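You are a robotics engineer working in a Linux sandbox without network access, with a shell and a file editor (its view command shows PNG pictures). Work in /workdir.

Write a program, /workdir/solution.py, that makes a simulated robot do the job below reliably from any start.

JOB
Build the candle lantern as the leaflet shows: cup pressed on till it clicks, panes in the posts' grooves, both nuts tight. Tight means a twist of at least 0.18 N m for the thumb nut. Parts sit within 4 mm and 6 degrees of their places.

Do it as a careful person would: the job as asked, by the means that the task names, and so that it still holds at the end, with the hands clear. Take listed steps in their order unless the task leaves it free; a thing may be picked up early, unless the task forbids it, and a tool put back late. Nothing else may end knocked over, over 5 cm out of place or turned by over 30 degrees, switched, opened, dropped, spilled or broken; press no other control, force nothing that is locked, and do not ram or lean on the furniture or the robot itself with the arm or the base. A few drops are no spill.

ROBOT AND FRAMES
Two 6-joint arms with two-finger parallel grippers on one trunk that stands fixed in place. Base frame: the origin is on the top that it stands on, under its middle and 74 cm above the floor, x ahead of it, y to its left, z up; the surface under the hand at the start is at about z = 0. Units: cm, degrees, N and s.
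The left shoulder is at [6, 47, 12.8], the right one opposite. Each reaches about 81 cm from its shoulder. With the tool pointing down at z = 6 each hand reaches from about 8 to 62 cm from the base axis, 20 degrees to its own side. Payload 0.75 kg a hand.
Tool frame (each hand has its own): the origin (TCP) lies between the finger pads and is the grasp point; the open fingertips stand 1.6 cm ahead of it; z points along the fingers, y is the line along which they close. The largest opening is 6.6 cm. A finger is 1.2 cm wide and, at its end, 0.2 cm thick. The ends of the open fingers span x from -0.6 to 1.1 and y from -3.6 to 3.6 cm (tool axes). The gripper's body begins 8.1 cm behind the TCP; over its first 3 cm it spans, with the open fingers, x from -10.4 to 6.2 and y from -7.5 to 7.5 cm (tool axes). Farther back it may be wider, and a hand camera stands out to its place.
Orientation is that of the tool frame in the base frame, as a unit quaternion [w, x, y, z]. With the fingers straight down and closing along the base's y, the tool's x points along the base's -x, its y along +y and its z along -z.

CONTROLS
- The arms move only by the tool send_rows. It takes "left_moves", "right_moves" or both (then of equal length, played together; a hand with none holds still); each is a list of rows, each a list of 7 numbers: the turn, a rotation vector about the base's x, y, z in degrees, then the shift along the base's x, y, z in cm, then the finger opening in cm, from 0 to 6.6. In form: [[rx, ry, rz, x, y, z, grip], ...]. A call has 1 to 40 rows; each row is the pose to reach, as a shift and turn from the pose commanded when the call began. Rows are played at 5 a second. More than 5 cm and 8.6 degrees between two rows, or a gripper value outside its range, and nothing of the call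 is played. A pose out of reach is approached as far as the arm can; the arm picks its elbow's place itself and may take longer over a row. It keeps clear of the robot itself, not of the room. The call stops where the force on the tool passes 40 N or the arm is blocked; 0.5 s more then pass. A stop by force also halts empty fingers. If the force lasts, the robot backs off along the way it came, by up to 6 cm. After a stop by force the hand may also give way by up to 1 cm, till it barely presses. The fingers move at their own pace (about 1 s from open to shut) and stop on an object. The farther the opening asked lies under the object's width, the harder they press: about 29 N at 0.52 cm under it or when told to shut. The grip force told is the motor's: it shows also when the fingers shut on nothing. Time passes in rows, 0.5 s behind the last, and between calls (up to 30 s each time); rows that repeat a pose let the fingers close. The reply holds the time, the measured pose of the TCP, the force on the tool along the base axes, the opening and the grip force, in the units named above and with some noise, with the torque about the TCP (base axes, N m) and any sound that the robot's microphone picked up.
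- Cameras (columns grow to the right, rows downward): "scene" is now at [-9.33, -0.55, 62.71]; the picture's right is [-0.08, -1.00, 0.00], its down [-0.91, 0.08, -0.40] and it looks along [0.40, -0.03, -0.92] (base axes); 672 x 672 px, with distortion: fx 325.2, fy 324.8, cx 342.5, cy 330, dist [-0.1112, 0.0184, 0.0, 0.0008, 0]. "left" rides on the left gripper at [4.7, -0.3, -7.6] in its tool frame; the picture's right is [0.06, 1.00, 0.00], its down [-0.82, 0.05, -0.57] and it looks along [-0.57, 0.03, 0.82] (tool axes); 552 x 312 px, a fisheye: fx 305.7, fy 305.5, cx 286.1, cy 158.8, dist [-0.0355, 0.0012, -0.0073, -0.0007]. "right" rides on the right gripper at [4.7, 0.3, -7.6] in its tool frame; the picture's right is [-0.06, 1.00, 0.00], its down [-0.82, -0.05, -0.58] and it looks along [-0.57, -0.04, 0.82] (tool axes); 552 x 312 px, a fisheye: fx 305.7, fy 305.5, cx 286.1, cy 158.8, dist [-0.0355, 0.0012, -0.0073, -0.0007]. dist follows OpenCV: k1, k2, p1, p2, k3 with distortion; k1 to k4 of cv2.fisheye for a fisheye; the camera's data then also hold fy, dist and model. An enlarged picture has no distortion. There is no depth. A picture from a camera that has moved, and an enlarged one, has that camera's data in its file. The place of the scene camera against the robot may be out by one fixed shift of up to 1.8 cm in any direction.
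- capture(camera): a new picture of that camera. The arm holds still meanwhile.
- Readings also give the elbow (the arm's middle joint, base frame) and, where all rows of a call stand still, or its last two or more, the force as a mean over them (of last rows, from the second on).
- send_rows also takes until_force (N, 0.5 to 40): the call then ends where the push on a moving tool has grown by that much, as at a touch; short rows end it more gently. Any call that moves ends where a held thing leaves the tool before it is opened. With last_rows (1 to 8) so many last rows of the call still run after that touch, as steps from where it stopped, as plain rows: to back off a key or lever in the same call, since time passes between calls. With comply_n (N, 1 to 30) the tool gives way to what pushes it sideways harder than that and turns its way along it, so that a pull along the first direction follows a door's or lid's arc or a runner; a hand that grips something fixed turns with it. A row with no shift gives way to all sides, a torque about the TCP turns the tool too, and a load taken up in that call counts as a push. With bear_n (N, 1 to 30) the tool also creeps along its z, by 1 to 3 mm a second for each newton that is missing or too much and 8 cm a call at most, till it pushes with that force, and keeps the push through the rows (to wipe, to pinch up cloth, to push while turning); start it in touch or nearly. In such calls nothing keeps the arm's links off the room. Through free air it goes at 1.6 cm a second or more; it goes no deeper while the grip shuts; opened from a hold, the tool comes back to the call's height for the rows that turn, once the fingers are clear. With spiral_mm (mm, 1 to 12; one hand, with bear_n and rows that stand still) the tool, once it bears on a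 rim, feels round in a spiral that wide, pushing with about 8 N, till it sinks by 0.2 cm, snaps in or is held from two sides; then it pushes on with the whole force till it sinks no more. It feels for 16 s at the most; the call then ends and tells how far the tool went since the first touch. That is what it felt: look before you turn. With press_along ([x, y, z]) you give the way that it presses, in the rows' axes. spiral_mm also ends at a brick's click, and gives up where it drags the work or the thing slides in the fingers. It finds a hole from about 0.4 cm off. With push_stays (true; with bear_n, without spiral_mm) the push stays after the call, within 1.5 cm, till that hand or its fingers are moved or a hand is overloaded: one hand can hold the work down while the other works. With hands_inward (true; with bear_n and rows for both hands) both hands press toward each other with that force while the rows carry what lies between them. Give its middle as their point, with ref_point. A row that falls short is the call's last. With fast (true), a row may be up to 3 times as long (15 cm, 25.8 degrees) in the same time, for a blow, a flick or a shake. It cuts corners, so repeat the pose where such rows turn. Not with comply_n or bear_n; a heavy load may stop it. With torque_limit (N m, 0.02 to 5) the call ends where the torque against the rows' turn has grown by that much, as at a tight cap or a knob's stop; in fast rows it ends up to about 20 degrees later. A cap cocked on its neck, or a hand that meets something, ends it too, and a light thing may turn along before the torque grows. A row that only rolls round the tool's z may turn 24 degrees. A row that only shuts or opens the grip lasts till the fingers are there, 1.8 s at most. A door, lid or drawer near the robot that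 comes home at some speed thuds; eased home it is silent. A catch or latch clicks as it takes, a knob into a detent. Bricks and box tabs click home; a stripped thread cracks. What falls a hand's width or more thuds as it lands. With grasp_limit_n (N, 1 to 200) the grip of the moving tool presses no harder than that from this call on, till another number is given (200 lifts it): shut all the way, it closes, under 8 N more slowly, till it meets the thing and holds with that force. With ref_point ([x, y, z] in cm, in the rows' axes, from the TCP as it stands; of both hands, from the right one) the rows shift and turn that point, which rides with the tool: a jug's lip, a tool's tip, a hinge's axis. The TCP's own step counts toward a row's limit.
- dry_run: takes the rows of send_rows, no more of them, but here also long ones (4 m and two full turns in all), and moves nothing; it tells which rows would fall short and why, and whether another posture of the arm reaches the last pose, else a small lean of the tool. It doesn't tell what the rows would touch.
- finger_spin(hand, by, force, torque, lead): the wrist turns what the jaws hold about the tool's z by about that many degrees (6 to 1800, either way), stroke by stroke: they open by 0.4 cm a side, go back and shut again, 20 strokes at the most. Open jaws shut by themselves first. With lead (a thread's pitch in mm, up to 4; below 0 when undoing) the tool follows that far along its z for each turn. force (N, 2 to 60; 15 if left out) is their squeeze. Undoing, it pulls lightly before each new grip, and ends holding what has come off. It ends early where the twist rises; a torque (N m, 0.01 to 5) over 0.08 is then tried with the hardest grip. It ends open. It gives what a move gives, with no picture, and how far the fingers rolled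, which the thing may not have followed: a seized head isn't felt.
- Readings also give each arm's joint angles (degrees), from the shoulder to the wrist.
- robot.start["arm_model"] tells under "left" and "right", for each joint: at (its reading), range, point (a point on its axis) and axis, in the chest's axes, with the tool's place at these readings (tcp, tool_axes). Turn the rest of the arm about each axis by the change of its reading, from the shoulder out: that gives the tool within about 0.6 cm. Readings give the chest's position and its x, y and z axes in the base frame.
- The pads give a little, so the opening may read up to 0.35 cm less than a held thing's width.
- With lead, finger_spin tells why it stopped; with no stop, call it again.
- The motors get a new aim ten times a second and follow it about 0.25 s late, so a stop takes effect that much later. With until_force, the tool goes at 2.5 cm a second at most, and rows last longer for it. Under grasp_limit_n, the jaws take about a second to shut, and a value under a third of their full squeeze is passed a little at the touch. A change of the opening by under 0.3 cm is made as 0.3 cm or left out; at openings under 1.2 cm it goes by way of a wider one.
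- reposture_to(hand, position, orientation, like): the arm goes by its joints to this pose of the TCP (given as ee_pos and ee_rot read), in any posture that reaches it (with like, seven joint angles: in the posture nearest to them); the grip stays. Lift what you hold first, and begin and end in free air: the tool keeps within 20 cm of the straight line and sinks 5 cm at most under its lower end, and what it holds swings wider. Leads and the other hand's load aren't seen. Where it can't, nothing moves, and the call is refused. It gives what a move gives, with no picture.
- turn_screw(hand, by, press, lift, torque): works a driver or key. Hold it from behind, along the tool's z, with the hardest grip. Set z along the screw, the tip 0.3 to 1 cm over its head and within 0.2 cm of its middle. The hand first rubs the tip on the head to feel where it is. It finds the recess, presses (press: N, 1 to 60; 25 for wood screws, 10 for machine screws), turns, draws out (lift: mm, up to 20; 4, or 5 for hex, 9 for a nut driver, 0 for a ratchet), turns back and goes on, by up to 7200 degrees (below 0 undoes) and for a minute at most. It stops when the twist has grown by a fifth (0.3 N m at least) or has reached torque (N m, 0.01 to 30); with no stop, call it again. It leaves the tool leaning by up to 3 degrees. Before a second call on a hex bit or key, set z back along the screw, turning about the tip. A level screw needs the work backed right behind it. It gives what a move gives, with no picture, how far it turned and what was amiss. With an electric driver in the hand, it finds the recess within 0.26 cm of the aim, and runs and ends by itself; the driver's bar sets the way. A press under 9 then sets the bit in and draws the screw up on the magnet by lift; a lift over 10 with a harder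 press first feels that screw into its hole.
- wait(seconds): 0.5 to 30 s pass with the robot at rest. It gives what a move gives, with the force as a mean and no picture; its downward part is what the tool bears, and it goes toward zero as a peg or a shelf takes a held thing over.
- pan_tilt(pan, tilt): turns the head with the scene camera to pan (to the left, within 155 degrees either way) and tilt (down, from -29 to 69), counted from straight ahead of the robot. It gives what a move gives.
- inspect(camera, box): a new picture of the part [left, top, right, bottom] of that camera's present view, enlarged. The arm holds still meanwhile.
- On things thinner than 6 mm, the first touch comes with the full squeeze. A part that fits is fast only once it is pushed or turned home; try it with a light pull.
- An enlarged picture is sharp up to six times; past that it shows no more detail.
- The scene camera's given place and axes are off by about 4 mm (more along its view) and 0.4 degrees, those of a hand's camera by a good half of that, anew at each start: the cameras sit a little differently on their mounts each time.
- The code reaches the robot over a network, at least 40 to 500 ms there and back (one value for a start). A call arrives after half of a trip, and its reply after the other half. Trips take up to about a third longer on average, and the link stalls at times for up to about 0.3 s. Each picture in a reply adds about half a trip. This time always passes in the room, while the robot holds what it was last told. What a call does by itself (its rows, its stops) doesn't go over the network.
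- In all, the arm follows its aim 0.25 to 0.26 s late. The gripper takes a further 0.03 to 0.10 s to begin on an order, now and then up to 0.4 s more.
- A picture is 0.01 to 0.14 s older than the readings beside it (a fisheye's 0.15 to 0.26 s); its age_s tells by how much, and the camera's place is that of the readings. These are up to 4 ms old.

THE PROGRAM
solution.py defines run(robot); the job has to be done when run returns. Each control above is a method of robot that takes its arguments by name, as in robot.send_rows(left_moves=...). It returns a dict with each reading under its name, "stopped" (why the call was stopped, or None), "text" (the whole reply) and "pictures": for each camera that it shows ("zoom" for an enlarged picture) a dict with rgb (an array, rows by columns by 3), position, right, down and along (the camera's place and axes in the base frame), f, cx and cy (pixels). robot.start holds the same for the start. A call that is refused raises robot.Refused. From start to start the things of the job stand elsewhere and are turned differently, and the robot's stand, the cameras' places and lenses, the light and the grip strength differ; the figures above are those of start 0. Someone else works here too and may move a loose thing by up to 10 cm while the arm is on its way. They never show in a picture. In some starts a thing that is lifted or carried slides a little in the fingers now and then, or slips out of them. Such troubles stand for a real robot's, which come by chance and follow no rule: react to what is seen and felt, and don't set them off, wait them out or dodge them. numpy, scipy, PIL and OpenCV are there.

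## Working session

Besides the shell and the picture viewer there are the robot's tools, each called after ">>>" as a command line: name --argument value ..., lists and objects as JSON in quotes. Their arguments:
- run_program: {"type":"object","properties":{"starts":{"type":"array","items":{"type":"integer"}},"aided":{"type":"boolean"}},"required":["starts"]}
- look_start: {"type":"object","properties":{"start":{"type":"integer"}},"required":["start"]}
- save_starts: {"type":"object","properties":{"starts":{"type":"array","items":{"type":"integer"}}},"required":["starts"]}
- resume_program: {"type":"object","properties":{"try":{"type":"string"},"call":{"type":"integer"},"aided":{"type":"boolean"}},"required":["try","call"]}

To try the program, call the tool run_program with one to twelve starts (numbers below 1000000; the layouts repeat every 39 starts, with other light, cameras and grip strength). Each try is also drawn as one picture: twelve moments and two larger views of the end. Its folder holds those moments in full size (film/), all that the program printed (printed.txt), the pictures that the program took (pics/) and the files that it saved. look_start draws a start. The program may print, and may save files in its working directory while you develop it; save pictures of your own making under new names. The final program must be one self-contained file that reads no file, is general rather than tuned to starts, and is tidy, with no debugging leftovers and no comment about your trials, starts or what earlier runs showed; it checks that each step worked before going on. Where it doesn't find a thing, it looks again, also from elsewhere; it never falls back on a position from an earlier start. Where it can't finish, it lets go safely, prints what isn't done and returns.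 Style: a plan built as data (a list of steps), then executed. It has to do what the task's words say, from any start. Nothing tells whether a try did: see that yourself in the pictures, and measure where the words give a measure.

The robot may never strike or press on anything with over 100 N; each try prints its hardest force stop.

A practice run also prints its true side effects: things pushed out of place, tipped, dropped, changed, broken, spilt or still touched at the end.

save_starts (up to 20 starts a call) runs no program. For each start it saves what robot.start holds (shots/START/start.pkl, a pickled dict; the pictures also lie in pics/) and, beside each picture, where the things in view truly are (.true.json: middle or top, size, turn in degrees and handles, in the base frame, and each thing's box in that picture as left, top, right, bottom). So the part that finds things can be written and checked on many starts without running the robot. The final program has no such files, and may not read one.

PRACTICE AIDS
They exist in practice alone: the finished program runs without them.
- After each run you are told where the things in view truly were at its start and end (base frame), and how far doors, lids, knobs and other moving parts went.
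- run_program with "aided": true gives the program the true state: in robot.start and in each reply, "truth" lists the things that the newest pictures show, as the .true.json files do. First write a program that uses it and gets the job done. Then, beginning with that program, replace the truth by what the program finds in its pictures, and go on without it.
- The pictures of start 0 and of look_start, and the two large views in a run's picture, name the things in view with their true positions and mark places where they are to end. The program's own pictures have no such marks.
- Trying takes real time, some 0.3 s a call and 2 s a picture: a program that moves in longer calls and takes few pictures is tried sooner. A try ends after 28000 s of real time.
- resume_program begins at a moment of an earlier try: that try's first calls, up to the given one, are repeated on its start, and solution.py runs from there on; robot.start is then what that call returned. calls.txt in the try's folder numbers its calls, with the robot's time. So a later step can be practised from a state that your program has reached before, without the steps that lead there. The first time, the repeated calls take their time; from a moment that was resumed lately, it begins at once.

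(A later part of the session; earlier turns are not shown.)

```bash
cd /workdir && cat src/j_job.py src/k_move.py
```

```text
# ---------------------------------------------------------------- knowing the table

PARKED = np.array([0.0, -20.0, 80.0, 0.0, 120.0, 0.0])


def bearing_of(arm, place):
    outward = place - arm.linkage.shoulder
    return np.degrees(np.arctan2(outward[1], outward[0]))


class Workshop:
    """The robot, and what it knows of the table."""

    def __init__(self, robot):
        self.rig = Rig(robot)
        self.left, self.right = self.arms = self.rig.arms
        self.things = [*self.arm_bodies(), *[arm.pedestal for arm in self.arms]]
        self.sight = Sight(self.rig, self.things)
        self.things.append(Body("mast", mast_shape(self.sight.head.place)))
        self.kit = [Part(kind) for kind in LARGE + SMALL]
        self.kit += [Part(*item, rack) for rack in self.kit for item in rack.kind.stock]
        self.base = self.kit[LARGE.index(BASE)]

    def parts(self, *kinds):
        """The parts whose places are known."""
        return [part for part in self.kit if part in self.things and (part.kind in kinds or not kinds)]

    def missing(self, *kinds):
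        return [part for part in self.kit
                if part not in self.things and part.parent is None and (part.kind in kinds or not kinds)]

    def family(self, part):
        return [part, *[other for other in self.kit if other is not part and other.rides_on(part)]]

    def forget(self, part):
        self.things[:] = [thing for thing in self.things if not thing.rides_on(part)]

    def arm_bodies(self):
        return [body for arm in self.arms for body in (arm.hand, *arm.limbs)]

    def other(self, arm):
        return self.right if arm is self.left else self.left

    def glazier(self):
        """The arm by the pane rack, which also does most of the steps after the panes."""
        return min(self.arms, key=lambda arm: length(self.parts(PANE_RACK)[0].place - arm.linkage.shoulder))

    def space(self, arm, without=(), also=(), **options):
        return Space(arm, [thing for thing in (*self.things, *also) if thing not in without], **options)

    def go(self, arm, joints, stride=3.5):
        if joints is None:
            raise Trouble(f"the {arm.side} hand does not reach")
        self.rig.travel({arm: self.space(arm).route(joints)}, stride)

    def park(self, *arms):
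        for arm in arms or self.arms:
            if np.abs(arm.joints - PARKED).max() > 4:
                self.go(arm, PARKED)

    def wake(self):
        """Take the hands up and aside, learn where their cameras sit, and turn the head to the table."""
        paths = {}
        for arm in self.arms:
            foot, outward = arm.linkage.shoulder * [1, 1, 0], (arm.hand.place - arm.linkage.shoulder) * [1, 1, 0]
            raised = arm.linkage.solve(pose(foot + outward * min(1, 41 / length(outward)) + 31 * Z, arm.hand.pose[:3, :3]))
            paths[arm] = [arm.joints if raised is None else raised, PARKED]
        self.rig.travel(paths, 3.0)
        for arm in self.arms:
            self.sight.find_fingers(arm, [View(self.rig.robot.start["pictures"][arm.side], arm.camera),
                                          self.sight.view(arm)])
        self.sight.turn_head(0, 62)

    def survey(self):
        view = self.sight.view()
        if self.sight.table is None:
            self.sight.find_table(view)
        self.look_for(None, view, *LARGE)
        if self.sight.find_head(self.parts(*LARGE)) < self.sight.GOOD:
            raise Trouble("the large parts are not where they seemed")
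        self.look_for(None, view)
        posts = self.parts(CORNER_POST)
        view = self.sight.view(None, outline_points(posts or [self.base]))
        for post in posts:
            self.sight.find_grooves(view, post)

    def look_for(self, arm, view, *kinds):
        for part in self.missing(*kinds):
            if self.sight.find(arm, view, self.family(part)):
                self.things += self.family(part)

    def look_round(self):
        """Check that the things stand where they stood, and look for those that do not."""
        view = self.sight.view()
        for part in self.parts():
            if part.parent is None and not self.sight.still_there(view, self.family(part)):
                self.forget(part)
        self.look_for(None, view)

    def search(self, *kinds):
        """Look for missing parts: with the head, then with each hand's camera from above."""
        if self.missing(*kinds):
            self.park()
            self.look_round()
        for x, y in ((50, -20), (30, -42), (50, -42), (20, -14), (50, 28), (48, 6), (22, 22)):
            if self.missing(*kinds):
                arm = self.left if y > 0 else self.right
                self.park(self.other(arm))
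                for joints in self.viewpoints(arm, np.array([x, y, 0.0]), [0], (-15, 0, 15, 30)):
                    self.go(arm, joints)
                    self.look_for(arm, self.sight.view(arm))

    def viewpoints(self, arm, target, rolls, tilts=(10, 25, 40, 55)):
        """Postures from which the arm's camera looks at a point, one for each roll of the tool."""
        space, bearing = self.space(arm), bearing_of(arm, target)
        for roll in rolls:
            for tilt, distance in product(tilts, (32, 36, 40)):
                axes = hand_down(bearing, tilt) @ rot(roll * Z)
                place = target - axes @ (distance * np.array([-0.45, 0, 0.89]) + arm.mount[:3, 3])
                joints = arm.linkage.solve(pose(place, axes))
                if place[2] > 16 and space.clearance(joints) >= FAR - 0.5:
                    yield joints
                    break

    def calibrate(self):
        """Learn the errors of both arms by looking, from several sides, at large things whose poses are known."""
        for arm in self.arms:
            self.park(self.other(arm))
            anchors = sorted(self.parts(BASE, TOP_FRAME, PANE_RACK), key=lambda part: (
                part is not self.base, length(part.place - arm.linkage.shoulder)))
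            looks = 0
            for anchor, rolls in zip(anchors, ((0, -80, 80, 160), (0, 90))):
                for joints in self.viewpoints(arm, anchor.place + 3 * Z, rolls):
                    self.go(arm, joints)
                    looks += bool(self.sight.measure(arm, [self.sight.view(arm)], [anchor], [on_table(anchor, 0.05, 0.1)]))
            if looks < 4:
                raise Trouble(f"the {arm.side} camera does not see the parts where the head saw them")
        shift = np.mean([arm.linkage.errors[10:13] for arm in self.arms], 0) * [1, 1, 0]
        for body in (self.sight.head, *[thing for thing in self.things if thing.name == "leaflet"], *self.kit):
            if body.parent is None:
                body.pose = shifted(body.pose, -shift)
        for arm in self.arms:
            arm.linkage.errors[10:13] -= shift
            arm.stand(arm.joints)


# ---------------------------------------------------------------- moving parts about

TILTS = (0, 15, -15, 30, -30, 42)
LEANS = (0, 6, -6, 12, -12)
LANTERN = lantern_shape()


class Way:
    """How a part gets somewhere: by which arm, with which pose of the tool on it, and to which pose."""

    def __init__(self, cost, part, arm, grip, goal):
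        self.cost, self.part, self.arm, self.grip, self.goal = cost, part, arm, grip, goal


def cheapest(ways):
    return min((way for way in ways if way and way.cost < np.inf), key=lambda way: way.cost, default=None)


class Mover(Workshop):

    def grip_cost(self, space, kind, tool, rise):
        """How awkward it is to have the tool at a part, and to come and go there; infinite where it cannot be."""
        postures = []
        for frame in (tool, kind.clear_of(tool), shifted(tool, rise * Z)):
            postures.append(space.linkage.solve(frame))
            if postures[-1] is None or abs(postures[-1][5] - postures[0][5]) > 45:
                return np.inf
        clearance = min(space.clearance(joints, table=False) for joints in postures)
        if clearance < 0.2 or apply(tool, space.hand.cloud)[:, 2].min() < 0.1:
            return np.inf
        return 1 / clearance + (postures[0][5] / 180)**2 + (postures[0][3] / 45)**2

    def way(self, part, goal, rise=2.5, tilts=LEANS):
        """The best way to take a part from where it stands to goal, turned any way that looks the same."""
        kind, ways = part.kind, []
        for arm in self.arms:
            space, costs = self.space(arm, [part, *self.arm_bodies()], opening=kind.opening), {}

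            def cost(tool, height):
                key = (np.round(tool, 2) + 0.0).tobytes()
                if key not in costs:
                    costs[key] = self.grip_cost(space, kind, tool, height)
                return costs[key]

            for tilt in tilts:
                for grip in kind.grips(tilt):
                    taking = cost(part.pose @ grip, self.lift_for(part)) + (tilt / 20)**2
                    for turn in np.arange(0, 360, kind.period) if taking < np.inf else ():
                        turned = goal @ flat(0, 0, turn)
                        ways.append(Way(taking + cost(turned @ grip, rise), part, arm, grip, turned))
                if cheapest(way for way in ways if way.arm is arm):
                    break
        return cheapest(ways)

    def takes(self, arm, part, frame, site):
        """Whether an arm could take a part at this pose from straight above, with the lantern built at a site."""
        space = self.space(arm, [part, *self.arm_bodies(), *self.family(self.base)],
                           [Body("lantern", LANTERN, site)], opening=part.kind.opening)
        return any(self.grip_cost(space, part.kind, frame @ grip, 2.5) < 1.5 for grip in part.kind.grips(0))

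    def gets_at(self, part):
        """Whether some hand can take a part where it stands."""
        spaces = [self.space(arm, [part, *self.arm_bodies()], opening=part.kind.opening) for arm in self.arms]
        return any(self.grip_cost(space, part.kind, part.pose @ grip, 2.5) < np.inf
                   for tilt in TILTS for space in spaces for grip in part.kind.grips(tilt))

    def lift_for(self, part):
        return 2.5 if part.parent is None else 3.5

    # ------------------------------------------------------------ taking and letting go

    def spot(self, arm, part, shift):
        """Look with an arm's camera at a part that stands on the table or in a rack."""
        if part.parent is None:
            bodies, loose = self.family(part), [on_table(part, shift, 4 * shift)]
        else:
            bodies, loose = [part, part.parent], [Loose(part, 0.05, 1.0), on_table(part.parent, shift / 2, shift)]
        view = self.sight.view(arm)
        if not self.sight.measure(arm, [view], bodies, loose):
            raise Trouble(f"the {part.name} is not where it was")
        if part.kind is CORNER_POST and self.sight.find_grooves(view, part):
            raise Trouble("the post's grooves face another way")

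    def hover(self, arm, tools):
        """Go to the first of these poses that is in reach and clear of things."""
        self.park(self.other(arm))
        space = self.space(arm)
        postures = [arm.linkage.solve(tool) for tool in tools]
        self.go(arm, next((joints for joints in postures if space.clearance(joints) > 0.5), postures[-1]))

    def pick(self, way):
        part, arm, grip = way.part, way.arm, way.grip
        kind, rig = part.kind, self.rig
        arm.opening = kind.opening
        self.hover(arm, [kind.clear_of(part.pose @ grip, spare) for spare in (4.5, 3.0, 1.8, 0.8)])
        self.spot(arm, part, 0.6)
        rig.slide(arm, kind.clear_of(part.pose @ grip, 0.5))
        rig.settle(arm, kind.clear_of(part.pose @ grip, 0.5), within=0.15)
        self.spot(arm, part, 0.15)
        tool = part.pose @ grip
        rig.slide(arm, tool @ pose(-0.8 * Z), 1.0)
        if rig.creep(arm, tool, step=0.4, way=tool[:3, 2]) > 0.4:
            raise Trouble(f"the fingers do not get round the {part.name}")
        rig.settle(arm, tool, within=0.1)
        rig.grip([arm], 0.0)
        if abs(arm.width - kind.width + 0.1) > 0.4:
            raise Trouble(f"the fingers missed the {part.name}")
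        lift, held_at = self.lift_for(part), pose(kind.point)
        slack = offset(inv(arm.hand.pose) @ part.pose @ grip @ held_at, held_at) * [1, 0, 1, 0, 1, 0]
        part.parent, arm.held = arm.hand, part
        part.local = moved(held_at, slack) @ inv(held_at) @ inv(grip)
        rig.slide(arm, shifted(arm.hand.pose, lift * Z), 0.8)

    def in_hand(self, arm, slack=1.0):
        """The held part, as loose as the fingers leave it."""
        part = arm.held
        pivot = apply(inv(part.local), part.kind.point)
        return Loose(part, np.array([0.15, 0.04, 0.15]) * slack, np.array([0.4, 1.5, 0.4]) * slack, pivot,
                     arm.hand.pose[:3, :3])

    def release(self, arm, parent=None):
        part = arm.held
        part.attach(parent)
        arm.held = None
        self.rig.grip([arm], part.kind.opening)
        self.rig.slide(arm, part.kind.clear_of(arm.hand.pose), 1.0)

    def put_down(self, arm, goal):
        part = arm.held

        def tool(height):
            return shifted(goal, height * Z) @ inv(part.local)

        self.hover(arm, [tool(2.5)])
        views = [self.sight.view(arm), self.sight.view(None, outline_points([part]))]
        self.sight.measure(None, views, [part], [self.in_hand(arm, 2.0)], least=0.4)
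        self.rig.slide(arm, tool(0.8))
        self.rig.creep(arm, tool(-1.0), part.local[:3, 3], 0.25)
        self.release(arm)
        part.pose = flat(*part.place[:2], yaw_of(part.pose))
        self.spot(arm, part, 0.3)

    # ------------------------------------------------------------ making room

    def free_spots(self, part, arm, keep_out=()):
        """Poses on the table where a part is in nobody's way and within an arm's easy reach, nearest first."""
        middle = 0.44 * self.other(self.glazier()).pedestal.place + 0.56 * self.glazier().pedestal.place + 10 * X
        places = np.mgrid[8:52:2.0, -50:50:2.0, 0:1].reshape(3, -1).T
        reach = arm.linkage.stretch(places + (part.kind.height + 4) * Z)
        easy = (reach < 57.5) & (length((places - arm.linkage.shoulder)[:, :2]) > 24)
        crowding = (17 + part.shape.bounds[1][0] / 1.5 - length(places - middle)).clip(0)
        costs = length(places - part.place) + 8 * crowding + 3 * (reach - 53).clip(0)
        others = [(thing.shape.block_around if isinstance(thing, Part) else thing.shape, thing.pose)
                  for thing in self.things if thing not in (part, *self.arm_bodies())]
        others += [(BASE.shape.block_around, frame) for frame in keep_out]
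        for place in places[easy][np.argsort(costs[easy])]:
            for turn in [0] if part.kind.round else (0, 45, 90, 135):
                frame = flat(*place[:2], yaw_of(part.pose) + turn)
                if self.sight.over_table(place, 8) and all(gap(part.shape.block_around, frame, *other) > 2.9
                                                           for other in others):
                    yield frame

    def shift(self, part, arm, keep_out=()):
        """Move a part to a free spot at which an arm can take it; keep_out are poses that the base will pass."""
        ways, tried = [], []
        for goal in self.free_spots(part, arm, keep_out):
            if (all(length(goal[:3, 3] - place) > 3.5 for place in tried)
                    and self.takes(arm, part, goal, keep_out[-1] if keep_out else self.base.pose)):
                tried.append(goal[:3, 3])
                ways.append(self.way(part, goal, tilts=TILTS))
                if len(tried) == 20 or (cheapest(ways) and cheapest(ways).cost < 2 + len(tried) / 3):
                    break
        way = cheapest(ways)
        if not way:
            raise Trouble(f"there is no way to move the {part.name}")
        log('SHIFT', part.name, way.arm.side, round(way.cost, 1), part.place[:2].round(), way.goal[:2, 3])
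        self.pick(way)
        self.put_down(way.arm, way.goal)

    # ------------------------------------------------------------ moving the base

    def carry_base(self, carry):
        rig, base = self.rig, self.base
        for arm in self.arms:
            arm.opening = 3.0
            self.go(arm, arm.linkage.solve(carry.tool(arm, base.pose) @ pose(-5.5 * Z)))
            self.spot(arm, base, 0.3)
        for arm in self.arms:
            self.spot(arm, base, 0.2)
            rig.slide(arm, carry.tool(arm, base.pose))
            rig.settle(arm, carry.tool(arm, base.pose), within=0.1)
        rig.grip(self.arms, 0.0)
        if any(abs(arm.width - 0.5) > 0.3 for arm in self.arms):
            raise Trouble("the fingers missed a rod")
        poses, paths = carry.poses, {}
        for arm in self.arms:
            slack = inv(carry.tool(arm, poses[0])) @ arm.hand.pose
            paths[arm] = [arm.linkage.solve(carry.tool(arm, frame) @ slack, 60) for frame in poses[1:]]
            if any(joints is None for joints in paths[arm]):
                raise Trouble(f"the {arm.side} hand does not reach")
        for leg, stride, end in ((slice(1), 0.5, 1), (slice(1, -1), 1.2, -2), (slice(-1, None), 0.4, -1)):
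            rig.travel({arm: path[leg] for arm, path in paths.items()}, stride)
            base.pose = poses[end]
        rig.travel({arm: path[-1:] for arm, path in paths.items()})
        rig.grip(self.arms, 3.0)
        rig.travel({arm: [arm.linkage.solve(arm.hand.pose @ pose(-5.5 * Z))] for arm in self.arms}, 1.0)
        if not self.sight.measure(None, [self.sight.view(None, outline_points([base]))], self.family(base),
                                  [on_table(base, 0.5, 2)]):
            raise Trouble("the base is not where it was put")


class Carry:
    """A way for both hands to carry the base, each by the top of a rod, to another site."""

    HOLDS = sorted(product((0, -25, 25), (35, 22, 52, 68)), key=lambda hold: abs(hold[0]) / 2 + abs(hold[1] - 35))

    def __init__(self, shop, site, side, turn, lift, turning):
        self.shop, self.site, self.turn, self.lift = shop, site, turn, lift
        self.sides, self.holds = dict(zip(shop.arms, (side, -side))), {}
        start, (early, late) = shop.base.pose, turning
        shift = site[:3, 3] - start[:3, 3]
        shares = np.linspace(0, 1, int(length(shift) / 2.5 + abs(turn) / 10) + 2)
        high = [moved(start, np.r_[shift * share + lift * Z, turn * np.clip((share - early) / (late - early), 0, 1) * Z])
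                for share in shares]
        self.poses = [start, *high, shifted(high[-1], -lift * Z)]

    @classmethod
    def options(cls, shop, site):
        """The left hand takes the rod that ends up on its side."""
        turns = [(side, yaw_of(site) % 180 - 90 - wrap(yaw_of(shop.base.pose) - 90 * side)) for side in (1, -1)]
        for lift, (side, turn), turning in product((1.5, 3.5, 6.0), sorted(turns, key=lambda item: abs(item[1])),
                                                   ((0, 1), (0.5, 1), (0, 0.5))):
            if abs(turn) < 130:
                yield cls(shop, site, side, turn, lift, turning)

    def tool(self, arm, base_pose, hold=None):
        """The tool at its rod; a hold is the fingers' heading against the arm's own, and their tilt."""
        place, (heading, tilt) = apply(base_pose, (self.sides[arm] * ROD, 0, ROD_TOP - 1.5)), hold or self.holds[arm]
        return pose(place, hand_down(bearing_of(arm, place) + heading, tilt)) @ pose((-PAD, 0, -0.2))

    def in_the_way(self):
        """The things that the base would come too near."""
        shop, found = self.shop, []
        for thing in shop.things:
            if thing not in shop.arm_bodies() and not thing.rides_on(shop.base):
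                gaps = [gap(BASE.shape, frame, thing.shape, thing.pose) for frame in self.poses]
                if gaps[-1] < 1.3 or min(gaps[2:-1]) < min(1.2, gaps[1] - 0.05):
                    found.append(thing)
        return found

    def tracks(self, arm, without):
        """The holds that an arm can keep all the way, each with the poses of its tool."""
        shop, load, ends = self.shop, self.shop.family(self.shop.base), [self.poses[0], self.poses[-1]]
        space = shop.space(arm, [*load, *without, *shop.arm_bodies()], opening=3.0)
        for hold in self.HOLDS:
            tools = ([self.tool(arm, frame, hold) @ pose(-5.5 * Z) for frame in ends]
                     + [self.tool(arm, frame, hold) for frame in self.poses])
            if (all(arm.linkage.allowed(arm.linkage.joints_told(tool, 57.5), 8) for tool in tools)
                    and all(gap(space.hand, tool, part.shape, frame @ part.local) > 0.5
                            for frame, tool in zip(ends + self.poses, tools) for part in load[1:])
                    and all(space.clearance(arm.linkage.solve(tool)) > 1.0 for tool in tools)):
                yield hold, tools

    def find_holds(self, without):
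        """Choose holds with which the hands keep clear of each other; gives whether there are any."""
        hand, (left, right) = hand_shape(3.0), self.shop.arms
        for (one, tools), (other, others) in product(*[islice(self.tracks(arm, without), 5) for arm in (left, right)]):
            if all(gap(hand, a, hand, b) > 1.5 for a, b in zip(tools, others)):
                self.holds = {left: one, right: other}
                return True
        return False
```

```bash
cd /workdir && cat src/l_build.py src/m_plan.py
```

```text
# ---------------------------------------------------------------- building

class Seat:
    """A part's place on the base, and the heights over it at which the part has to find its way in."""

    def __init__(self, name, kind, frame, entries, guides=(), thread=0.0):
        self.name, self.kind, self.frame, self.entries = name, kind, frame, entries
        self.thread = thread  # how far over the seat a thread may stop the part
        self.guides = guides  # other seats, each with a point of its part that leads into this one
        self.part, self.turn = None, np.eye(4)
        self.rise = entries[0] + 1.0

    def stretch(self, arm, sites):
        """How far an arm has to stretch over the seat, with the base at a site or at each of many."""
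        height = self.kind.depth + max(self.rise, self.kind.overlap + 0.8)
        points = np.c_[apply(self.frame, self.kind.points) + height * Z, np.ones(len(self.kind.points))]
        return arm.linkage.stretch(np.swapaxes(sites @ points.T, -1, -2)[..., :3]).min(-1)


PROBES = 0.09 * np.array([(0, 0, 0), (0, 0, 0), (0, 1, 0), (0, -1, 0), (1, 0, 0), (-1, 0, 0), (1, 1, 0), (-1, -1, 0)])
TIGHT = 0.3  # the twist, as read in N m, that a nut is brought to
AJAR = 3.4   # the opening in which the fingers go back round a nut


def movable(thing):
    return isinstance(thing, Part) and thing.kind in SMALL and thing.parent is None


class Builder(Mover):

    def __init__(self, robot):
        super().__init__(robot)
        self.seated, self.under_way, self.stopped_over = [], None, False

    def spare(self, kind):
        """The known parts of a kind that are not built in yet."""
        return [part for part in self.parts(kind) if part not in self.seated]

    def lift_for(self, part):
        if part.parent is self.base:
            return max(2.5, {GLASS: 18.0, CORNER_POST: 5.0}.get(part.kind, 0) - part.place[2])
        return super().lift_for(part)

    # ------------------------------------------------------------ a site for the base

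    def arms_for(self, seat, site=None):
        """The arms that reach a seat at a site and, for a part that cannot stand on the table, also its rack."""
        racked = [part for part in self.spare(seat.kind) if part.parent in self.parts(POST_RACK, PANE_RACK)]
        return [arm for arm in self.arms if (site is None or seat.stretch(arm, site) < Linkage.STRETCH)
                and all(arm.linkage.stretch(part.place + 12 * Z) < 62 for part in racked)]

    def site_costs(self, sites, seats):
        """For each site: how hard the arms must stretch, and how many parts would have to change hands."""
        costs = np.zeros(len(sites))
        for seat in seats:
            parts, options = self.spare(seat.kind), [np.full(len(sites), np.inf)]
            for arm in self.arms_for(seat):
                stretch = seat.stretch(arm, sites)
                strain = np.where((stretch > 35) & (stretch < 58.7), 0.4 * (stretch - 57.5).clip(0), np.inf)
                handed = parts and all(arm.linkage.stretch(part.place + 6 * Z) > 58 for part in parts)
                options.append(strain + bool(handed) * (3.0 if seat.kind is TOP_FRAME else 1.2))
            costs += np.min(options, 0)
        return costs

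    def reaches(self, site, seats):
        """Whether the hands have room at all these seats with the base at a site."""
        start, self.base.pose = self.base.pose, site
        loose = [part for part in self.parts() if part.kind in SMALL and part.parent is None]
        try:
            for seat in seats:
                tools = [site @ seat.frame @ flat(0, 0, turn) @ grip for grip in seat.kind.grips(0)
                         for turn in ([0] if len(seat.kind.holds) > 4 else np.arange(0, 360, seat.kind.period))]
                spaces = [self.space(arm, loose + self.arm_bodies(), opening=seat.kind.opening)
                          for arm in self.arms_for(seat, site)]
                if not any(self.grip_cost(space, seat.kind, tool, seat.rise) < np.inf for space in spaces for tool in tools):
                    return False
            return True
        finally:
            self.base.pose = start

    def sites(self, seats):
        """Sites from which the seats can be filled, those that make the least work first."""
        others = [thing for thing in self.things if thing not in self.arm_bodies() and not thing.rides_on(self.base)]
        grid = np.mgrid[16:42:1.5, -24:24:1.0, 15:180:15].reshape(3, -1).T
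        costs = self.site_costs(np.array([flat(*site) for site in grid]), seats)
        costs += (length(grid[:, :2] - self.base.place[:2]) / 100 + (19 - grid[:, 0]).clip(0) / 10
                  + np.abs(wrap(grid[:, 2] - yaw_of(self.base.pose), 180)) / 400)
        for k, thing in product(np.flatnonzero(costs < np.inf), others):
            room = gap(BASE.shape, flat(*grid[k]), thing.shape, thing.pose) if costs[k] < np.inf else FAR
            costs[k] += (FAR - room) / 20 if room > (1.4 if movable(thing) else 2.5) else 1.0 if movable(thing) else np.inf
        taken = []
        for k in np.argsort(costs)[:np.sum(costs < np.inf)]:
            if all(length((grid[k] - other) * [1, 1, 0.1]) > 2.5 for other in taken):
                taken.append(grid[k])
                yield flat(*grid[k])

    def best_carry(self, site, loose):
        """The carry to a site that needs the fewest of the loose parts cleared away: its cost, itself and those."""
        best = np.inf, None, None
        hemmed = [part for part in loose if length(part.place - site[:3, 3]) < 26
                  and not any(self.takes(arm, part, part.pose, site) for arm in self.arms)
                  and any(self.takes(arm, part, part.pose, flat(99, 0)) for arm in self.arms)]
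        for carry in Carry.options(self, site):
            blocking = list(dict.fromkeys(carry.in_the_way() + hemmed))
            cost = len(blocking) + carry.lift / 5
            if cost < best[0] and set(blocking) <= set(loose) and carry.find_holds(blocking):
                best = cost, carry, blocking
        return best

    def choose_carry(self, sites, seats):
        """Of the first few sites that the base can be carried to, the best: cost, carry and what is in its way."""
        carries, loose = [], [part for part in self.parts() if movable(part) and self.gets_at(part)]
        for count, site in enumerate(sites):
            cost, carry, blocking = self.best_carry(site, loose) if self.reaches(site, seats) else (np.inf, None, None)
            if carry:
                carries.append((cost + self.site_costs(site[None], seats)[0] + count / 20, carry, blocking))
            if len(carries) == 4 or count == 24:
                break
        return min(carries, key=lambda item: item[0], default=(np.inf, None, None))

    def place_base(self, seats):
        """Bring the base to where the hands can fill these seats from straight above, or to a stop on the way."""
        cost, carry, blocking = self.choose_carry(self.sites(seats), seats)
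        stops = sorted((flat(*stop) for stop in product((20, 24, 28, 32), (-4, 1, 6, 11), (60, 90, 120))),
                       key=lambda stop: length(offset(stop, flat(25, 3, 80)) * [1, 1, 0, 0, 0, 0.2]))
        if cost > 5 and not self.stopped_over:
            self.stopped_over = True
            cost, carry, blocking = min((cost, carry, blocking), self.choose_carry(stops, []), key=lambda item: item[0])
        if not carry:
            raise Trouble("the base cannot be brought within reach")
        log('CARRY', round(cost, 1), carry.site[:2, 3], yaw_of(carry.site).round(), round(carry.turn), carry.lift, list(carry.holds.values()), [b.name for b in blocking])
        for part in sorted(blocking, key=lambda part: -part.kind.height):
            wanted = [arm for seat in seats if seat.kind is part.kind for arm in self.arms_for(seat, carry.site)]
            nearest = min(wanted or [self.glazier()], key=lambda arm: length(part.place - arm.linkage.shoulder))
            self.shift(part, nearest, carry.poses)
        self.park()
        self.carry_base(carry)

    # ------------------------------------------------------------ putting a part in

    def pose_of(self, seat):
        """A seat's pose in the room, shifted and turned along with the parts that lead into it."""
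        frame = seat.frame
        if seat.guides:
            drawn = np.array([apply(guide.frame @ guide.turn, point) for guide, point in seat.guides])
            found = np.array([apply(guide.part.local, point) for guide, point in seat.guides])
            turn = np.degrees(np.cross(unit(drawn[1] - drawn[0]), unit(found[1] - found[0]))[2])
            frame = moved(frame, np.r_[(found - drawn).mean(0)[:2], 0, 0, 0, turn])
        return self.base.pose @ frame @ seat.turn

    def look_at_work(self, arm, part, slack):
        """Fit a part, held or put in, and the lantern to pictures from the hand and from the head."""
        others = [other for other in self.family(self.base) if other is not part]
        deck = [other for other in others if other.kind is TOP_FRAME] or [self.base]
        views = [self.sight.view(arm), self.sight.view(None, outline_points([part, *deck]))]
        if part is arm.held and slack >= 1:
            self.sight.measure(None, views, [part], [self.in_hand(arm, 3.0)], least=0.4)
        loose = [self.in_hand(arm, slack) if part is arm.held else Loose(part, 0.15 * slack, 1.5 * slack),
                 on_table(self.base, 0.15 * slack, 0.5 * slack),
                 *[Loose(other, (0.03, 0.03, 0.02), (0.1, 0.1, 1.5 if other.kind is CORNER_POST else 0.2))
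                   for other in others if other.kind in (CORNER_POST, TOP_FRAME)]]
        if not self.sight.measure(arm, views, [part, *others], loose, least=0.4):
            raise Trouble(f"the {part.name} or the lantern is not where it should be")

    def hardest(self, seats):
        """Of the seats that are still empty, the one that is hardest to reach."""
        return max((seat for seat in seats if seat.part is None), key=lambda seat: min(
            [seat.stretch(arm, self.base.pose) for arm in self.arms_for(seat)] or [0]))

    def fetch(self, seats, stage):
        """Get a part for one of the seats into a hand that reaches that seat; gives the arm and the seat.

        Where no hand has a way, the base is stood elsewhere for the rest of the stage, or the part is brought nearer.
        """
        kind = seats[0].kind
        self.search(*LARGE, *[kind] * (not self.spare(kind)))
        self.stopped_over = False
        for _ in range(5):
            seat, parts = self.hardest(seats), self.spare(kind)
            if not parts or self.missing(BASE):
                raise Trouble(f"no {kind.name if self.base in self.things else 'base'} is to be seen")
            way = cheapest(self.way(part, self.base.pose @ seat.frame, seat.rise) for part in parts)
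            if way:
                log('WAY', seat.name, way.arm.side, round(way.cost, 1))
                seat.turn = inv(self.base.pose @ seat.frame) @ way.goal
                self.pick(way)
                return way.arm, seat
            rest = [seat for seat in stage if seat.part is None]
            if not self.reaches(self.base.pose, rest) and not any(part.kind is TOP_FRAME for part in self.seated):
                self.place_base(rest)
            elif self.arms_for(seat, self.base.pose) and parts[0].parent is None:
                self.shift(*min(product(parts, self.arms_for(seat, self.base.pose)),
                                key=lambda pair: pair[1].linkage.stretch(pair[0].place)))
        raise Trouble(f"there is no way to bring the {kind.name} to its seat")

    def insert(self, arm, seat):
        """Lower the held part through the seat's entries, feeling for them, until it rests."""
        rig, part = self.rig, arm.held

        def tool(height, shift=np.zeros(3)):
            return self.pose_of(seat) @ pose(shift + height * Z) @ inv(part.local)

        self.hover(arm, [tool(seat.rise + more) for more in (0.8, 0)])
        self.look_at_work(arm, part, 1.0)
        rig.slide(arm, tool(seat.entries[0] + 0.7), 0.5)
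        for entry in seat.entries:
            for probe in PROBES:
                rig.creep(arm, tool(entry + 0.5), part.local[:3, 3], 0.4)
                self.look_at_work(arm, part, 0.4)
                left = rig.creep(arm, tool(entry - 0.45, probe), part.local[:3, 3])
                log('entry', entry, left, offset(part.pose, self.pose_of(seat)))
                if left < 0.15:
                    break
                rig.slide(arm, tool(entry + 0.7), 0.5)
            else:
                raise Trouble(f"the {part.name} does not go in")
        rig.creep(arm, tool(min(0.5 + seat.thread, entry - 0.4)), part.local[:3, 3], 0.8, 12)
        left = rig.creep(arm, tool(-0.6), part.local[:3, 3], 0.2)
        log('seated', left - 0.6, offset(part.pose, self.pose_of(seat)))

    def click_home(self, arm):
        """Press the held part down, harder and harder, till it clicks."""
        rig, tool, free = self.rig, arm.hand.pose, arm.play.bands
        rig.heard = ""
        for _ in range(30):
            if "snap" in rig.heard or "click" in rig.heard:
                arm.play.bands = free
                return
            if arm.force[2] > 32 or tool[2, 3] - arm.hand.place[2] > 1.6:
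                break
            rig.nudge(arm, tool, (0, 0, 0), 0.3 * (tool[:3, 3] - arm.hand.place) * [1, 1, 0] - 0.2 * Z)
            log('press', arm.force, tool[:3, 3] - arm.hand.place)
        arm.play.bands = free
        raise Trouble(f"the {arm.held.name} does not click")

    def install(self, seats, stage):
        """Fill one of these seats; stage are all the seats that are filled with the base at one site."""
        if not self.under_way or not self.under_way[0].held:
            self.under_way = self.fetch(seats, stage)
        arm, seat = self.under_way
        part = arm.held
        self.insert(arm, seat)
        if seat.kind is CUP:
            self.click_home(arm)
            part.pose = self.pose_of(seat)
        self.release(arm, self.base)
        self.look_at_work(arm, part, 1.0)
        miss = offset(part.pose, self.pose_of(seat))
        log('DONE', seat.name, miss)
        miss[2] -= np.clip(miss[2], 0, seat.thread)
        if length(miss[:3]) > 0.35 or length(miss[3:5] if part.kind.round else miss[3:]) > 5:
            raise Trouble(f"the {part.name} does not sit right")
        seat.part = part
        self.seated.append(part)

    # ------------------------------------------------------------ screwing

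    def nut_grip(self, arm, seat):
        """The tool's pose on a nut in the middle of the widest roll that it has room for, and that roll."""
        place = apply(self.base.pose, (*seat.frame[:2, 3], seat.part.local[2, 3] + 2.0))
        space = self.space(arm, [seat.part, *self.arm_bodies()], opening=AJAR)
        bearing = bearing_of(arm, place)
        joints = arm.linkage.solve(pose(place, hand_down(bearing)))
        if joints is not None:
            rolls = np.arange(-160, 161, 10)
            room = np.array([space.clearance(joints + roll * np.eye(6)[5]) for roll in rolls])
            for count in (9, 8, 7, 6, 5, 4):
                least = np.lib.stride_tricks.sliding_window_view(room, count).min(1)
                if least.max() > 0.2:
                    first = least.argmax()
                    return pose(place, hand_down(bearing - rolls[first:first + count].mean())), 10.0 * (count - 1)
        raise Trouble(f"the {arm.side} hand has no room to turn the {seat.name}")

    def gap_under(self, seat):
        deck = self.parts(TOP_FRAME)[0]
        return apply(inv(deck.pose), seat.part.place)[2] - FRAME - FOOT

    def screw(self, seat, gap=0.0):
        """Run a nut down, stroke by stroke, till it is gap over the strap; with no gap, till it is tight."""
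        rig, nut = self.rig, seat.part
        arm = min(self.arms, key=lambda arm: arm.linkage.stretch(nut.place))
        arm.opening = AJAR
        tool, span = self.nut_grip(arm, seat)
        self.hover(arm, [NUT.clear_of(tool, 1.5)])
        self.look_at_work(arm, nut, 1.0)
        for _ in range(16):
            left = self.gap_under(seat) - gap
            log('screw', seat.name, round(left, 2), span)
            if gap and left < 0.03:
                break
            tool = shifted(self.nut_grip(arm, seat)[0], 0 * Z)
            rig.slide(arm, tool)
            rig.settle(arm, tool)
            rig.roll(arm, [(-span / 4, AJAR)] * 2)
            advance = span / 360 * PITCH
            quick = min(6, round((left - (0 if gap else 0.12)) / advance))
            tight = False
            for _ in range(quick if quick > 0 else 3):
                tight = self.stroke(arm, span, quick > 0)
                if tight:
                    break
                nut.local = shifted(nut.local, -advance * Z)
            rig.roll(arm, [(span / 4, AJAR)] * 2 + [(0, AJAR)] * 2)
            self.look_at_work(arm, nut, 1.0)
            if tight:
                break
        else:
            raise Trouble(f"the {seat.name} does not come tight")
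        rig.slide(arm, NUT.clear_of(arm.hand.pose, 1.5))

    def stroke(self, arm, span, quick):
        """Shut the fingers, roll, open and roll back; gives whether the nut came tight."""
        rig, rolled = self.rig, 0.0
        moves = [(0, 0.0)] * 2
        while rolled < span - 1:
            turn = span if quick else 4.0
            rig.roll(arm, moves + [(turn / (4 if quick else 1), 0.0)] * (4 if quick else 1) + [(0, 0.0)])
            rolled, moves = rolled + turn, []
            log('   twist', rolled, arm.moment, 'w', arm.width, 'lag', (arm.aim - arm.joints)[5].round(2))
            if arm.moment[2] > TIGHT:
                break
        tight = arm.moment[2] > TIGHT
        rig.roll(arm, [(0, AJAR)] * (1 + tight) + [(-rolled / 4, AJAR)] * 4)
        return tight

    # ------------------------------------------------------------ trouble, and the end

    def back_off(self, arm):
        """Draw a hand out of the work: an empty one along its fingers, a full one upward."""
        if arm.held and arm.width < arm.held.kind.width * 0.5:
            self.forget(arm.held)
            arm.held.attach(None)
            arm.held = None
        if not arm.held and arm.opening < arm.width + 0.3 and arm.opening < WIDE:
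            self.rig.grip([arm], min(arm.width + 1.0, WIDE))
        for _ in range(10):
            way = Z if arm.held else -arm.hand.pose[:3, 2]
            path = arm.line(shifted(arm.hand.pose, 2 * way))
            if path is None or self.space(arm).clearance(arm.joints) > 1.2:
                break
            self.rig.drive({arm: path}, 0.8)

    def regroup(self):
        for arm in self.arms:
            self.back_off(arm)
        self.park(*[arm for arm in self.arms if not arm.held])
        if self.sight.table is not None:
            self.look_round()

    def finish(self, seats):
        """Take the hands away, and see that each part sits where it belongs."""
        self.park()
        view = self.sight.view(None, outline_points(self.family(self.base)))
        if not self.sight.measure(None, [view], self.family(self.base), [on_table(self.base, 0.3, 1)]):
            raise Trouble("the lantern does not look right")

    def give_up(self):
        for arm in self.arms:
            if arm.held:
                self.put_down(arm, next(self.free_spots(arm.held, arm)))
        self.park()


# ---------------------------------------------------------------- the plan

def make_plan():
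    """The steps, each a name, a method of the builder and its arguments, in the leaflet's order."""
    top, deck = BOARD + POST, BOARD + POST + FRAME
    cup = Seat("cup", CUP, flat(0, 0, 0, BOARD), [0.7])
    candle = Seat("candle", CANDLE, flat(0, 0, 0, BOARD + 1.4), [2.0])
    posts = [Seat(f"post {k + 1}", CORNER_POST, flat(a * SOCKET, b * SOCKET, 180 + 90 * k, BOARD), [TENON])
             for k, (a, b) in enumerate(CORNERS)]
    panes = [Seat(f"pane {k + 1}", GLASS, flat(0, 0, 90 * k) @ flat(0, SOCKET, 0, BOARD), [POST + TENON, POST],
                  [(posts[k], (0.7, 0, POST)), (posts[(k + 1) % 4], (0, 0.7, POST))]) for k in range(4)]
    frame = Seat("top frame", TOP_FRAME, flat(0, 0, 0, top), [ROD_TOP - top, TENON])
    hood = Seat("hood", HOOD, flat(0, 0, 0, deck - 0.8), [0.8], [(frame, 3 * X), (frame, -3 * X)])
    strap = Seat("strap", STRAP, flat(0, 0, 0, deck), [ROD_TOP - deck])
    nuts = [Seat(f"nut {k + 1}", NUT, flat(x, 0, 0, deck + FOOT), [ROD_TOP - deck - FOOT], thread=1.0)
            for k, x in enumerate((ROD, -ROD))]
    lower, upper = [cup, candle, *posts], [*panes, frame, hood, strap, *nuts]
    return [
        ("clear the view", Builder.wake),
        ("find the parts", Builder.survey),
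        ("learn the arms' errors", Builder.calibrate),
        ("find the hidden parts", Builder.search),
        ("press the cup on", Builder.install, [cup], lower),
        ("put the candle in", Builder.install, [candle], lower),
        *[(f"put post {k + 1} in", Builder.install, posts, lower) for k in range(4)],
        *[(f"slide pane {k + 1} in", Builder.install, panes, upper) for k in range(4)],
        ("put the top frame on", Builder.install, [frame], upper),
        ("put the hood in", Builder.install, [hood], upper),
        ("put the strap on", Builder.install, [strap], upper),
        *[(f"set nut {k + 1} on its rod", Builder.install, nuts, upper) for k in range(2)],
        # A nut tightened alone would lever the frame off the posts, so the first waits just above the strap.
        ("run nut 1 down", Builder.screw, nuts[0], 0.12),
        ("tighten nut 2", Builder.screw, nuts[1]),
        ("tighten nut 1", Builder.screw, nuts[0]),
        ("make sure of nut 2", Builder.screw, nuts[1]),
        ("check the lantern", Builder.finish, lower + upper),
    ]


def carry_out(builder, step, tries=5):
    """Do a step, regrouping after each trouble; gives whether it is done."""
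    name, action, *arguments = step
    for attempt in range(tries):
        try:
            if attempt:
                builder.regroup()
            action(builder, *arguments)
            return True
        except (Trouble, builder.rig.robot.Refused) as trouble:
            print(f"{name}: {trouble}")
    return False


def run(robot):
    builder, plan = Builder(robot), make_plan()
    for number, step in enumerate(plan):
        if not carry_out(builder, step):
            carry_out(builder, ("let go", Builder.give_up), 2)
            print("not done:", "; ".join(name for name, *_ in plan[number:]))
            return
    print("the lantern is built")
```

```bash
cd /workdir && ls runs | tail -8 && ls runs/034_start44 | head -50 && grep -n "=====" runs/034_start44/log.txt && sed -n '/===== run nut 1/,$p' runs/034_start44/log.txt | cut -c1-170 | awk 'NR<60'
```

```text
033_start39
033_start42
033_start44
033_start46
034_start39
034_start42
034_start44
034_start46
calls.txt
film
film.png
log.txt
ov
pics
printed.txt
solution.py
state_0.pkl
state_1013.pkl
state_115.pkl
state_1166.pkl
state_1226.pkl
state_166.pkl
state_17.pkl
state_196.pkl
state_235.pkl
state_283.pkl
state_380.pkl
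state_42.pkl
state_438.pkl
state_488.pkl
state_5.pkl
state_539.pkl
state_587.pkl
state_615.pkl
state_653.pkl
state_694.pkl
state_728.pkl
state_81.pkl
state_818.pkl
truth.txt
1:[0 0s] ===== clear the view  cpu 1
2:[5 5s] ===== find the parts  cpu 1
35:[17 5s] ===== learn the arms' errors  cpu 11
48:[42 82s] ===== find the hidden parts  cpu 15
49:[42 82s] ===== press the cup on  cpu 15
92:[81 141s] ===== put the candle in  cpu 19
103:[115 192s] ===== put post 1 in  cpu 23
122:[166 292s] ===== put post 2 in  cpu 32
135:[196 339s] ===== put post 3 in  cpu 37
150:[235 397s] ===== put post 4 in  cpu 42
167:[283 465s] ===== slide pane 1 in  cpu 49
191:[380 632s] ===== slide pane 2 in  cpu 62
206:[438 720s] ===== slide pane 3 in  cpu 70
219:[488 794s] ===== slide pane 4 in  cpu 77
232:[539 871s] ===== put the top frame on  cpu 83
247:[587 946s] ===== put the hood in  cpu 90
258:[615 992s] ===== put the strap on  cpu 94
271:[653 1048s] ===== set nut 1 on its rod  cpu 100
284:[694 1107s] ===== set nut 2 on its rod  cpu 107
295:[728 1161s] ===== run nut 1 down  cpu 112
334:[818 1317s] ===== tighten nut 2  cpu 120
475:[1013 1585s] ===== tighten nut 1  cpu 131
608:[1166 1759s] ===== make sure of nut 2  cpu 136
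649:[1226 1847s] ===== check the lantern  cpu 143
[728 1161s] ===== run nut 1 down  cpu 112
[731 1166s] look r OK nut 0.81/131 base 0.79/116 frame 0.86/325 hood 0.84/249 | hand [ 0.04  0.04  0.05  0.   -0.01 -0.02] | nut [ 0.01 -0.03  0.01 -0.18 -0.08  0.05] | b
[731 1166s] screw nut 1 0.47 70.0
[737 1177s]    twist 70.0 [0.6  0.04 0.06] w 2.41 lag 0.16
[739 1181s]    twist 70.0 [-0.12  0.3   0.06] w 2.35 lag 0.34
[741 1185s]    twist 70.0 [0.02 0.26 0.07] w 2.38 lag 0.05
[743 1190s]    twist 70.0 [-0.02  0.22  0.08] w 2.41 lag 0.44
[745 1194s]    twist 70.0 [0.44 0.08 0.06] w 2.35 lag 0.48
[747 1198s]    twist 70.0 [0.2  0.19 0.09] w 2.38 lag 0.4
[751 1201s] look r OK nut 0.80/119 base 0.81/116 frame 0.87/330 hood 0.84/250 | hand [ 0.01 -0.01 -0.    0.03  0.02  0.05] | nut [ 0.01 -0.   -0.   -0.04 -0.42 -0.01] | b
[751 1201s] screw nut 1 0.35 70.0
[755 1209s]    twist 70.0 [-0.27  0.23  0.08] w 2.41 lag 0.29
[757 1213s]    twist 70.0 [-0.13  0.13  0.06] w 2.35 lag 0.02
[759 1217s]    twist 70.0 [-0.34  0.17  0.11] w 2.35 lag 0.41
[761 1221s]    twist 70.0 [-0.25  0.29  0.06] w 2.41 lag 0.17
[763 1225s]    twist 70.0 [0.07 0.08 0.1 ] w 2.35 lag 0.46
[765 1229s]    twist 70.0 [0.45 0.01 0.05] w 2.38 lag 0.03
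[769 1233s] look r OK nut 0.83/113 base 0.83/116 frame 0.87/326 hood 0.85/250 | hand [-0.03  0.02 -0.01  0.03  0.02 -0.  ] | nut [ 0.01  0.   -0.01 -0.03 -0.02  0.01] | b
[769 1233s] screw nut 1 0.22 70.0
[772 1239s]    twist 70.0 [0.19 0.17 0.04] w 2.41 lag 0.05
[774 1243s]    twist 70.0 [0.04 0.22 0.09] w 2.35 lag 0.21
[776 1247s]    twist 70.0 [-0.05  0.28  0.04] w 2.35 lag 0.31
[778 1251s]    twist 70.0 [-0.04  0.17  0.01] w 2.41 lag 0.15
[780 1255s]    twist 70.0 [-0.1   0.23  0.03] w 2.35 lag 0.25
[782 1259s]    twist 70.0 [-0.14  0.28  0.06] w 2.35 lag 0.29
[786 1262s] look r OK nut 0.78/120 base 0.81/127 frame 0.87/328 hood 0.84/252 | hand [ 0.   -0.01  0.01 -0.02 -0.02 -0.  ] | nut [-0.02 -0.01  0.04 -0.27  0.19 -0.12] | b
[786 1262s] screw nut 1 0.14 70.0
[793 1274s]    twist 70.0 [0.01 0.27 0.07] w 2.41 lag 0.5
[795 1278s]    twist 70.0 [0.23 0.16 0.06] w 2.38 lag 0.54
[797 1283s]    twist 70.0 [-0.12  0.33  0.08] w 2.35 lag 0.05
[799 1287s]    twist 70.0 [0.24 0.2  0.06] w 2.41 lag 0.11
[801 1291s]    twist 70.0 [0.38 0.14 0.05] w 2.38 lag 0.31
[803 1295s]    twist 70.0 [0.56 0.06 0.06] w 2.35 lag 0.32
[807 1298s] look r OK nut 0.77/122 base 0.81/127 frame 0.86/330 hood 0.85/252 | hand [ 0.   -0.02 -0.01  0.   -0.    0.02] | nut [-0.01 -0.01  0.01 -0.12  0.   -0.03] | b
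[807 1298s] screw nut 1 0.03 70.0
[811 1306s]    twist 70.0 [0.44 0.11 0.04] w 2.38 lag 0.19
[813 1310s]    twist 70.0 [0.56 0.06 0.08] w 2.38 lag 0.32
[817 1314s] look r OK nut 0.79/112 base 0.80/127 frame 0.86/336 hood 0.84/252 | hand [ 0.01  0.02 -0.    0.03  0.    0.01] | nut [ 0.01  0.    0.    0.09 -0.11 -0.06] | b
[817 1314s] screw nut 1 -0.01 70.0
[818 1317s] ===== tighten nut 2  cpu 120
[821 1320s] look r OK nut 0.74/74 base 0.78/151 frame 0.82/323 hood 0.83/334 | hand [ 0.02 -0.01 -0.02  0.02  0.04  0.03] | nut [ 0.01 -0.02  0.01  0.11 -0.31  0.  ] | ba
[821 1320s] screw nut 2 0.57 80.0
[825 1329s]    twist 80.0 [0.61 0.16 0.03] w 2.41 lag -0.06
[827 1333s]    twist 80.0 [0.05 0.26 0.04] w 2.35 lag -0.05
[829 1337s]    twist 80.0 [0.04 0.19 0.03] w 2.38 lag -0.14
[831 1341s]    twist 80.0 [0.55 0.13 0.06] w 2.41 lag 0.09
[833 1345s]    twist 80.0 [0.51 0.18 0.04] w 2.35 lag -0.05
[835 1349s]    twist 80.0 [0.53 0.15 0.01] w 2.41 lag 0.0
[839 1352s] look r OK nut 0.77/88 base 0.78/187 frame 0.84/262 hood 0.80/311 | hand [-0.04 -0.03 -0.02  0.01 -0.02  0.  ] | nut [ 0.01  0.01  0.01 -0.11 -0.22  0.03] | ba
[839 1352s] screw nut 2 0.44 80.0
[845 1363s]    twist 80.0 [ 0.31 -0.03  0.07] w 2.38 lag 0.12
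[847 1368s]    twist 80.0 [ 0.07 -0.01  0.07] w 2.35 lag 0.19
[849 1372s]    twist 80.0 [0.23 0.01 0.05] w 2.41 lag 0.13
[851 1376s]    twist 80.0 [0.4  0.01 0.06] w 2.38 lag -0.3
[853 1380s]    twist 80.0 [ 0.34 -0.01  0.05] w 2.35 lag 0.38
[855 1384s]    twist 80.0 [0.34 0.16 0.  ] w 2.41 lag -0.01
[859 1387s] look r OK nut 0.76/94 base 0.74/195 frame 0.83/261 hood 0.80/303 | hand [-0.01  0.02 -0.   -0.02 -0.    0.  ] | nut [-0.01 -0.    0.02 -0.24  0.49 -0.05] | ba
[859 1387s] screw nut 2 0.32 80.0
[862 1394s]    twist 80.0 [0.07 0.12 0.05] w 2.35 lag 0.2
```

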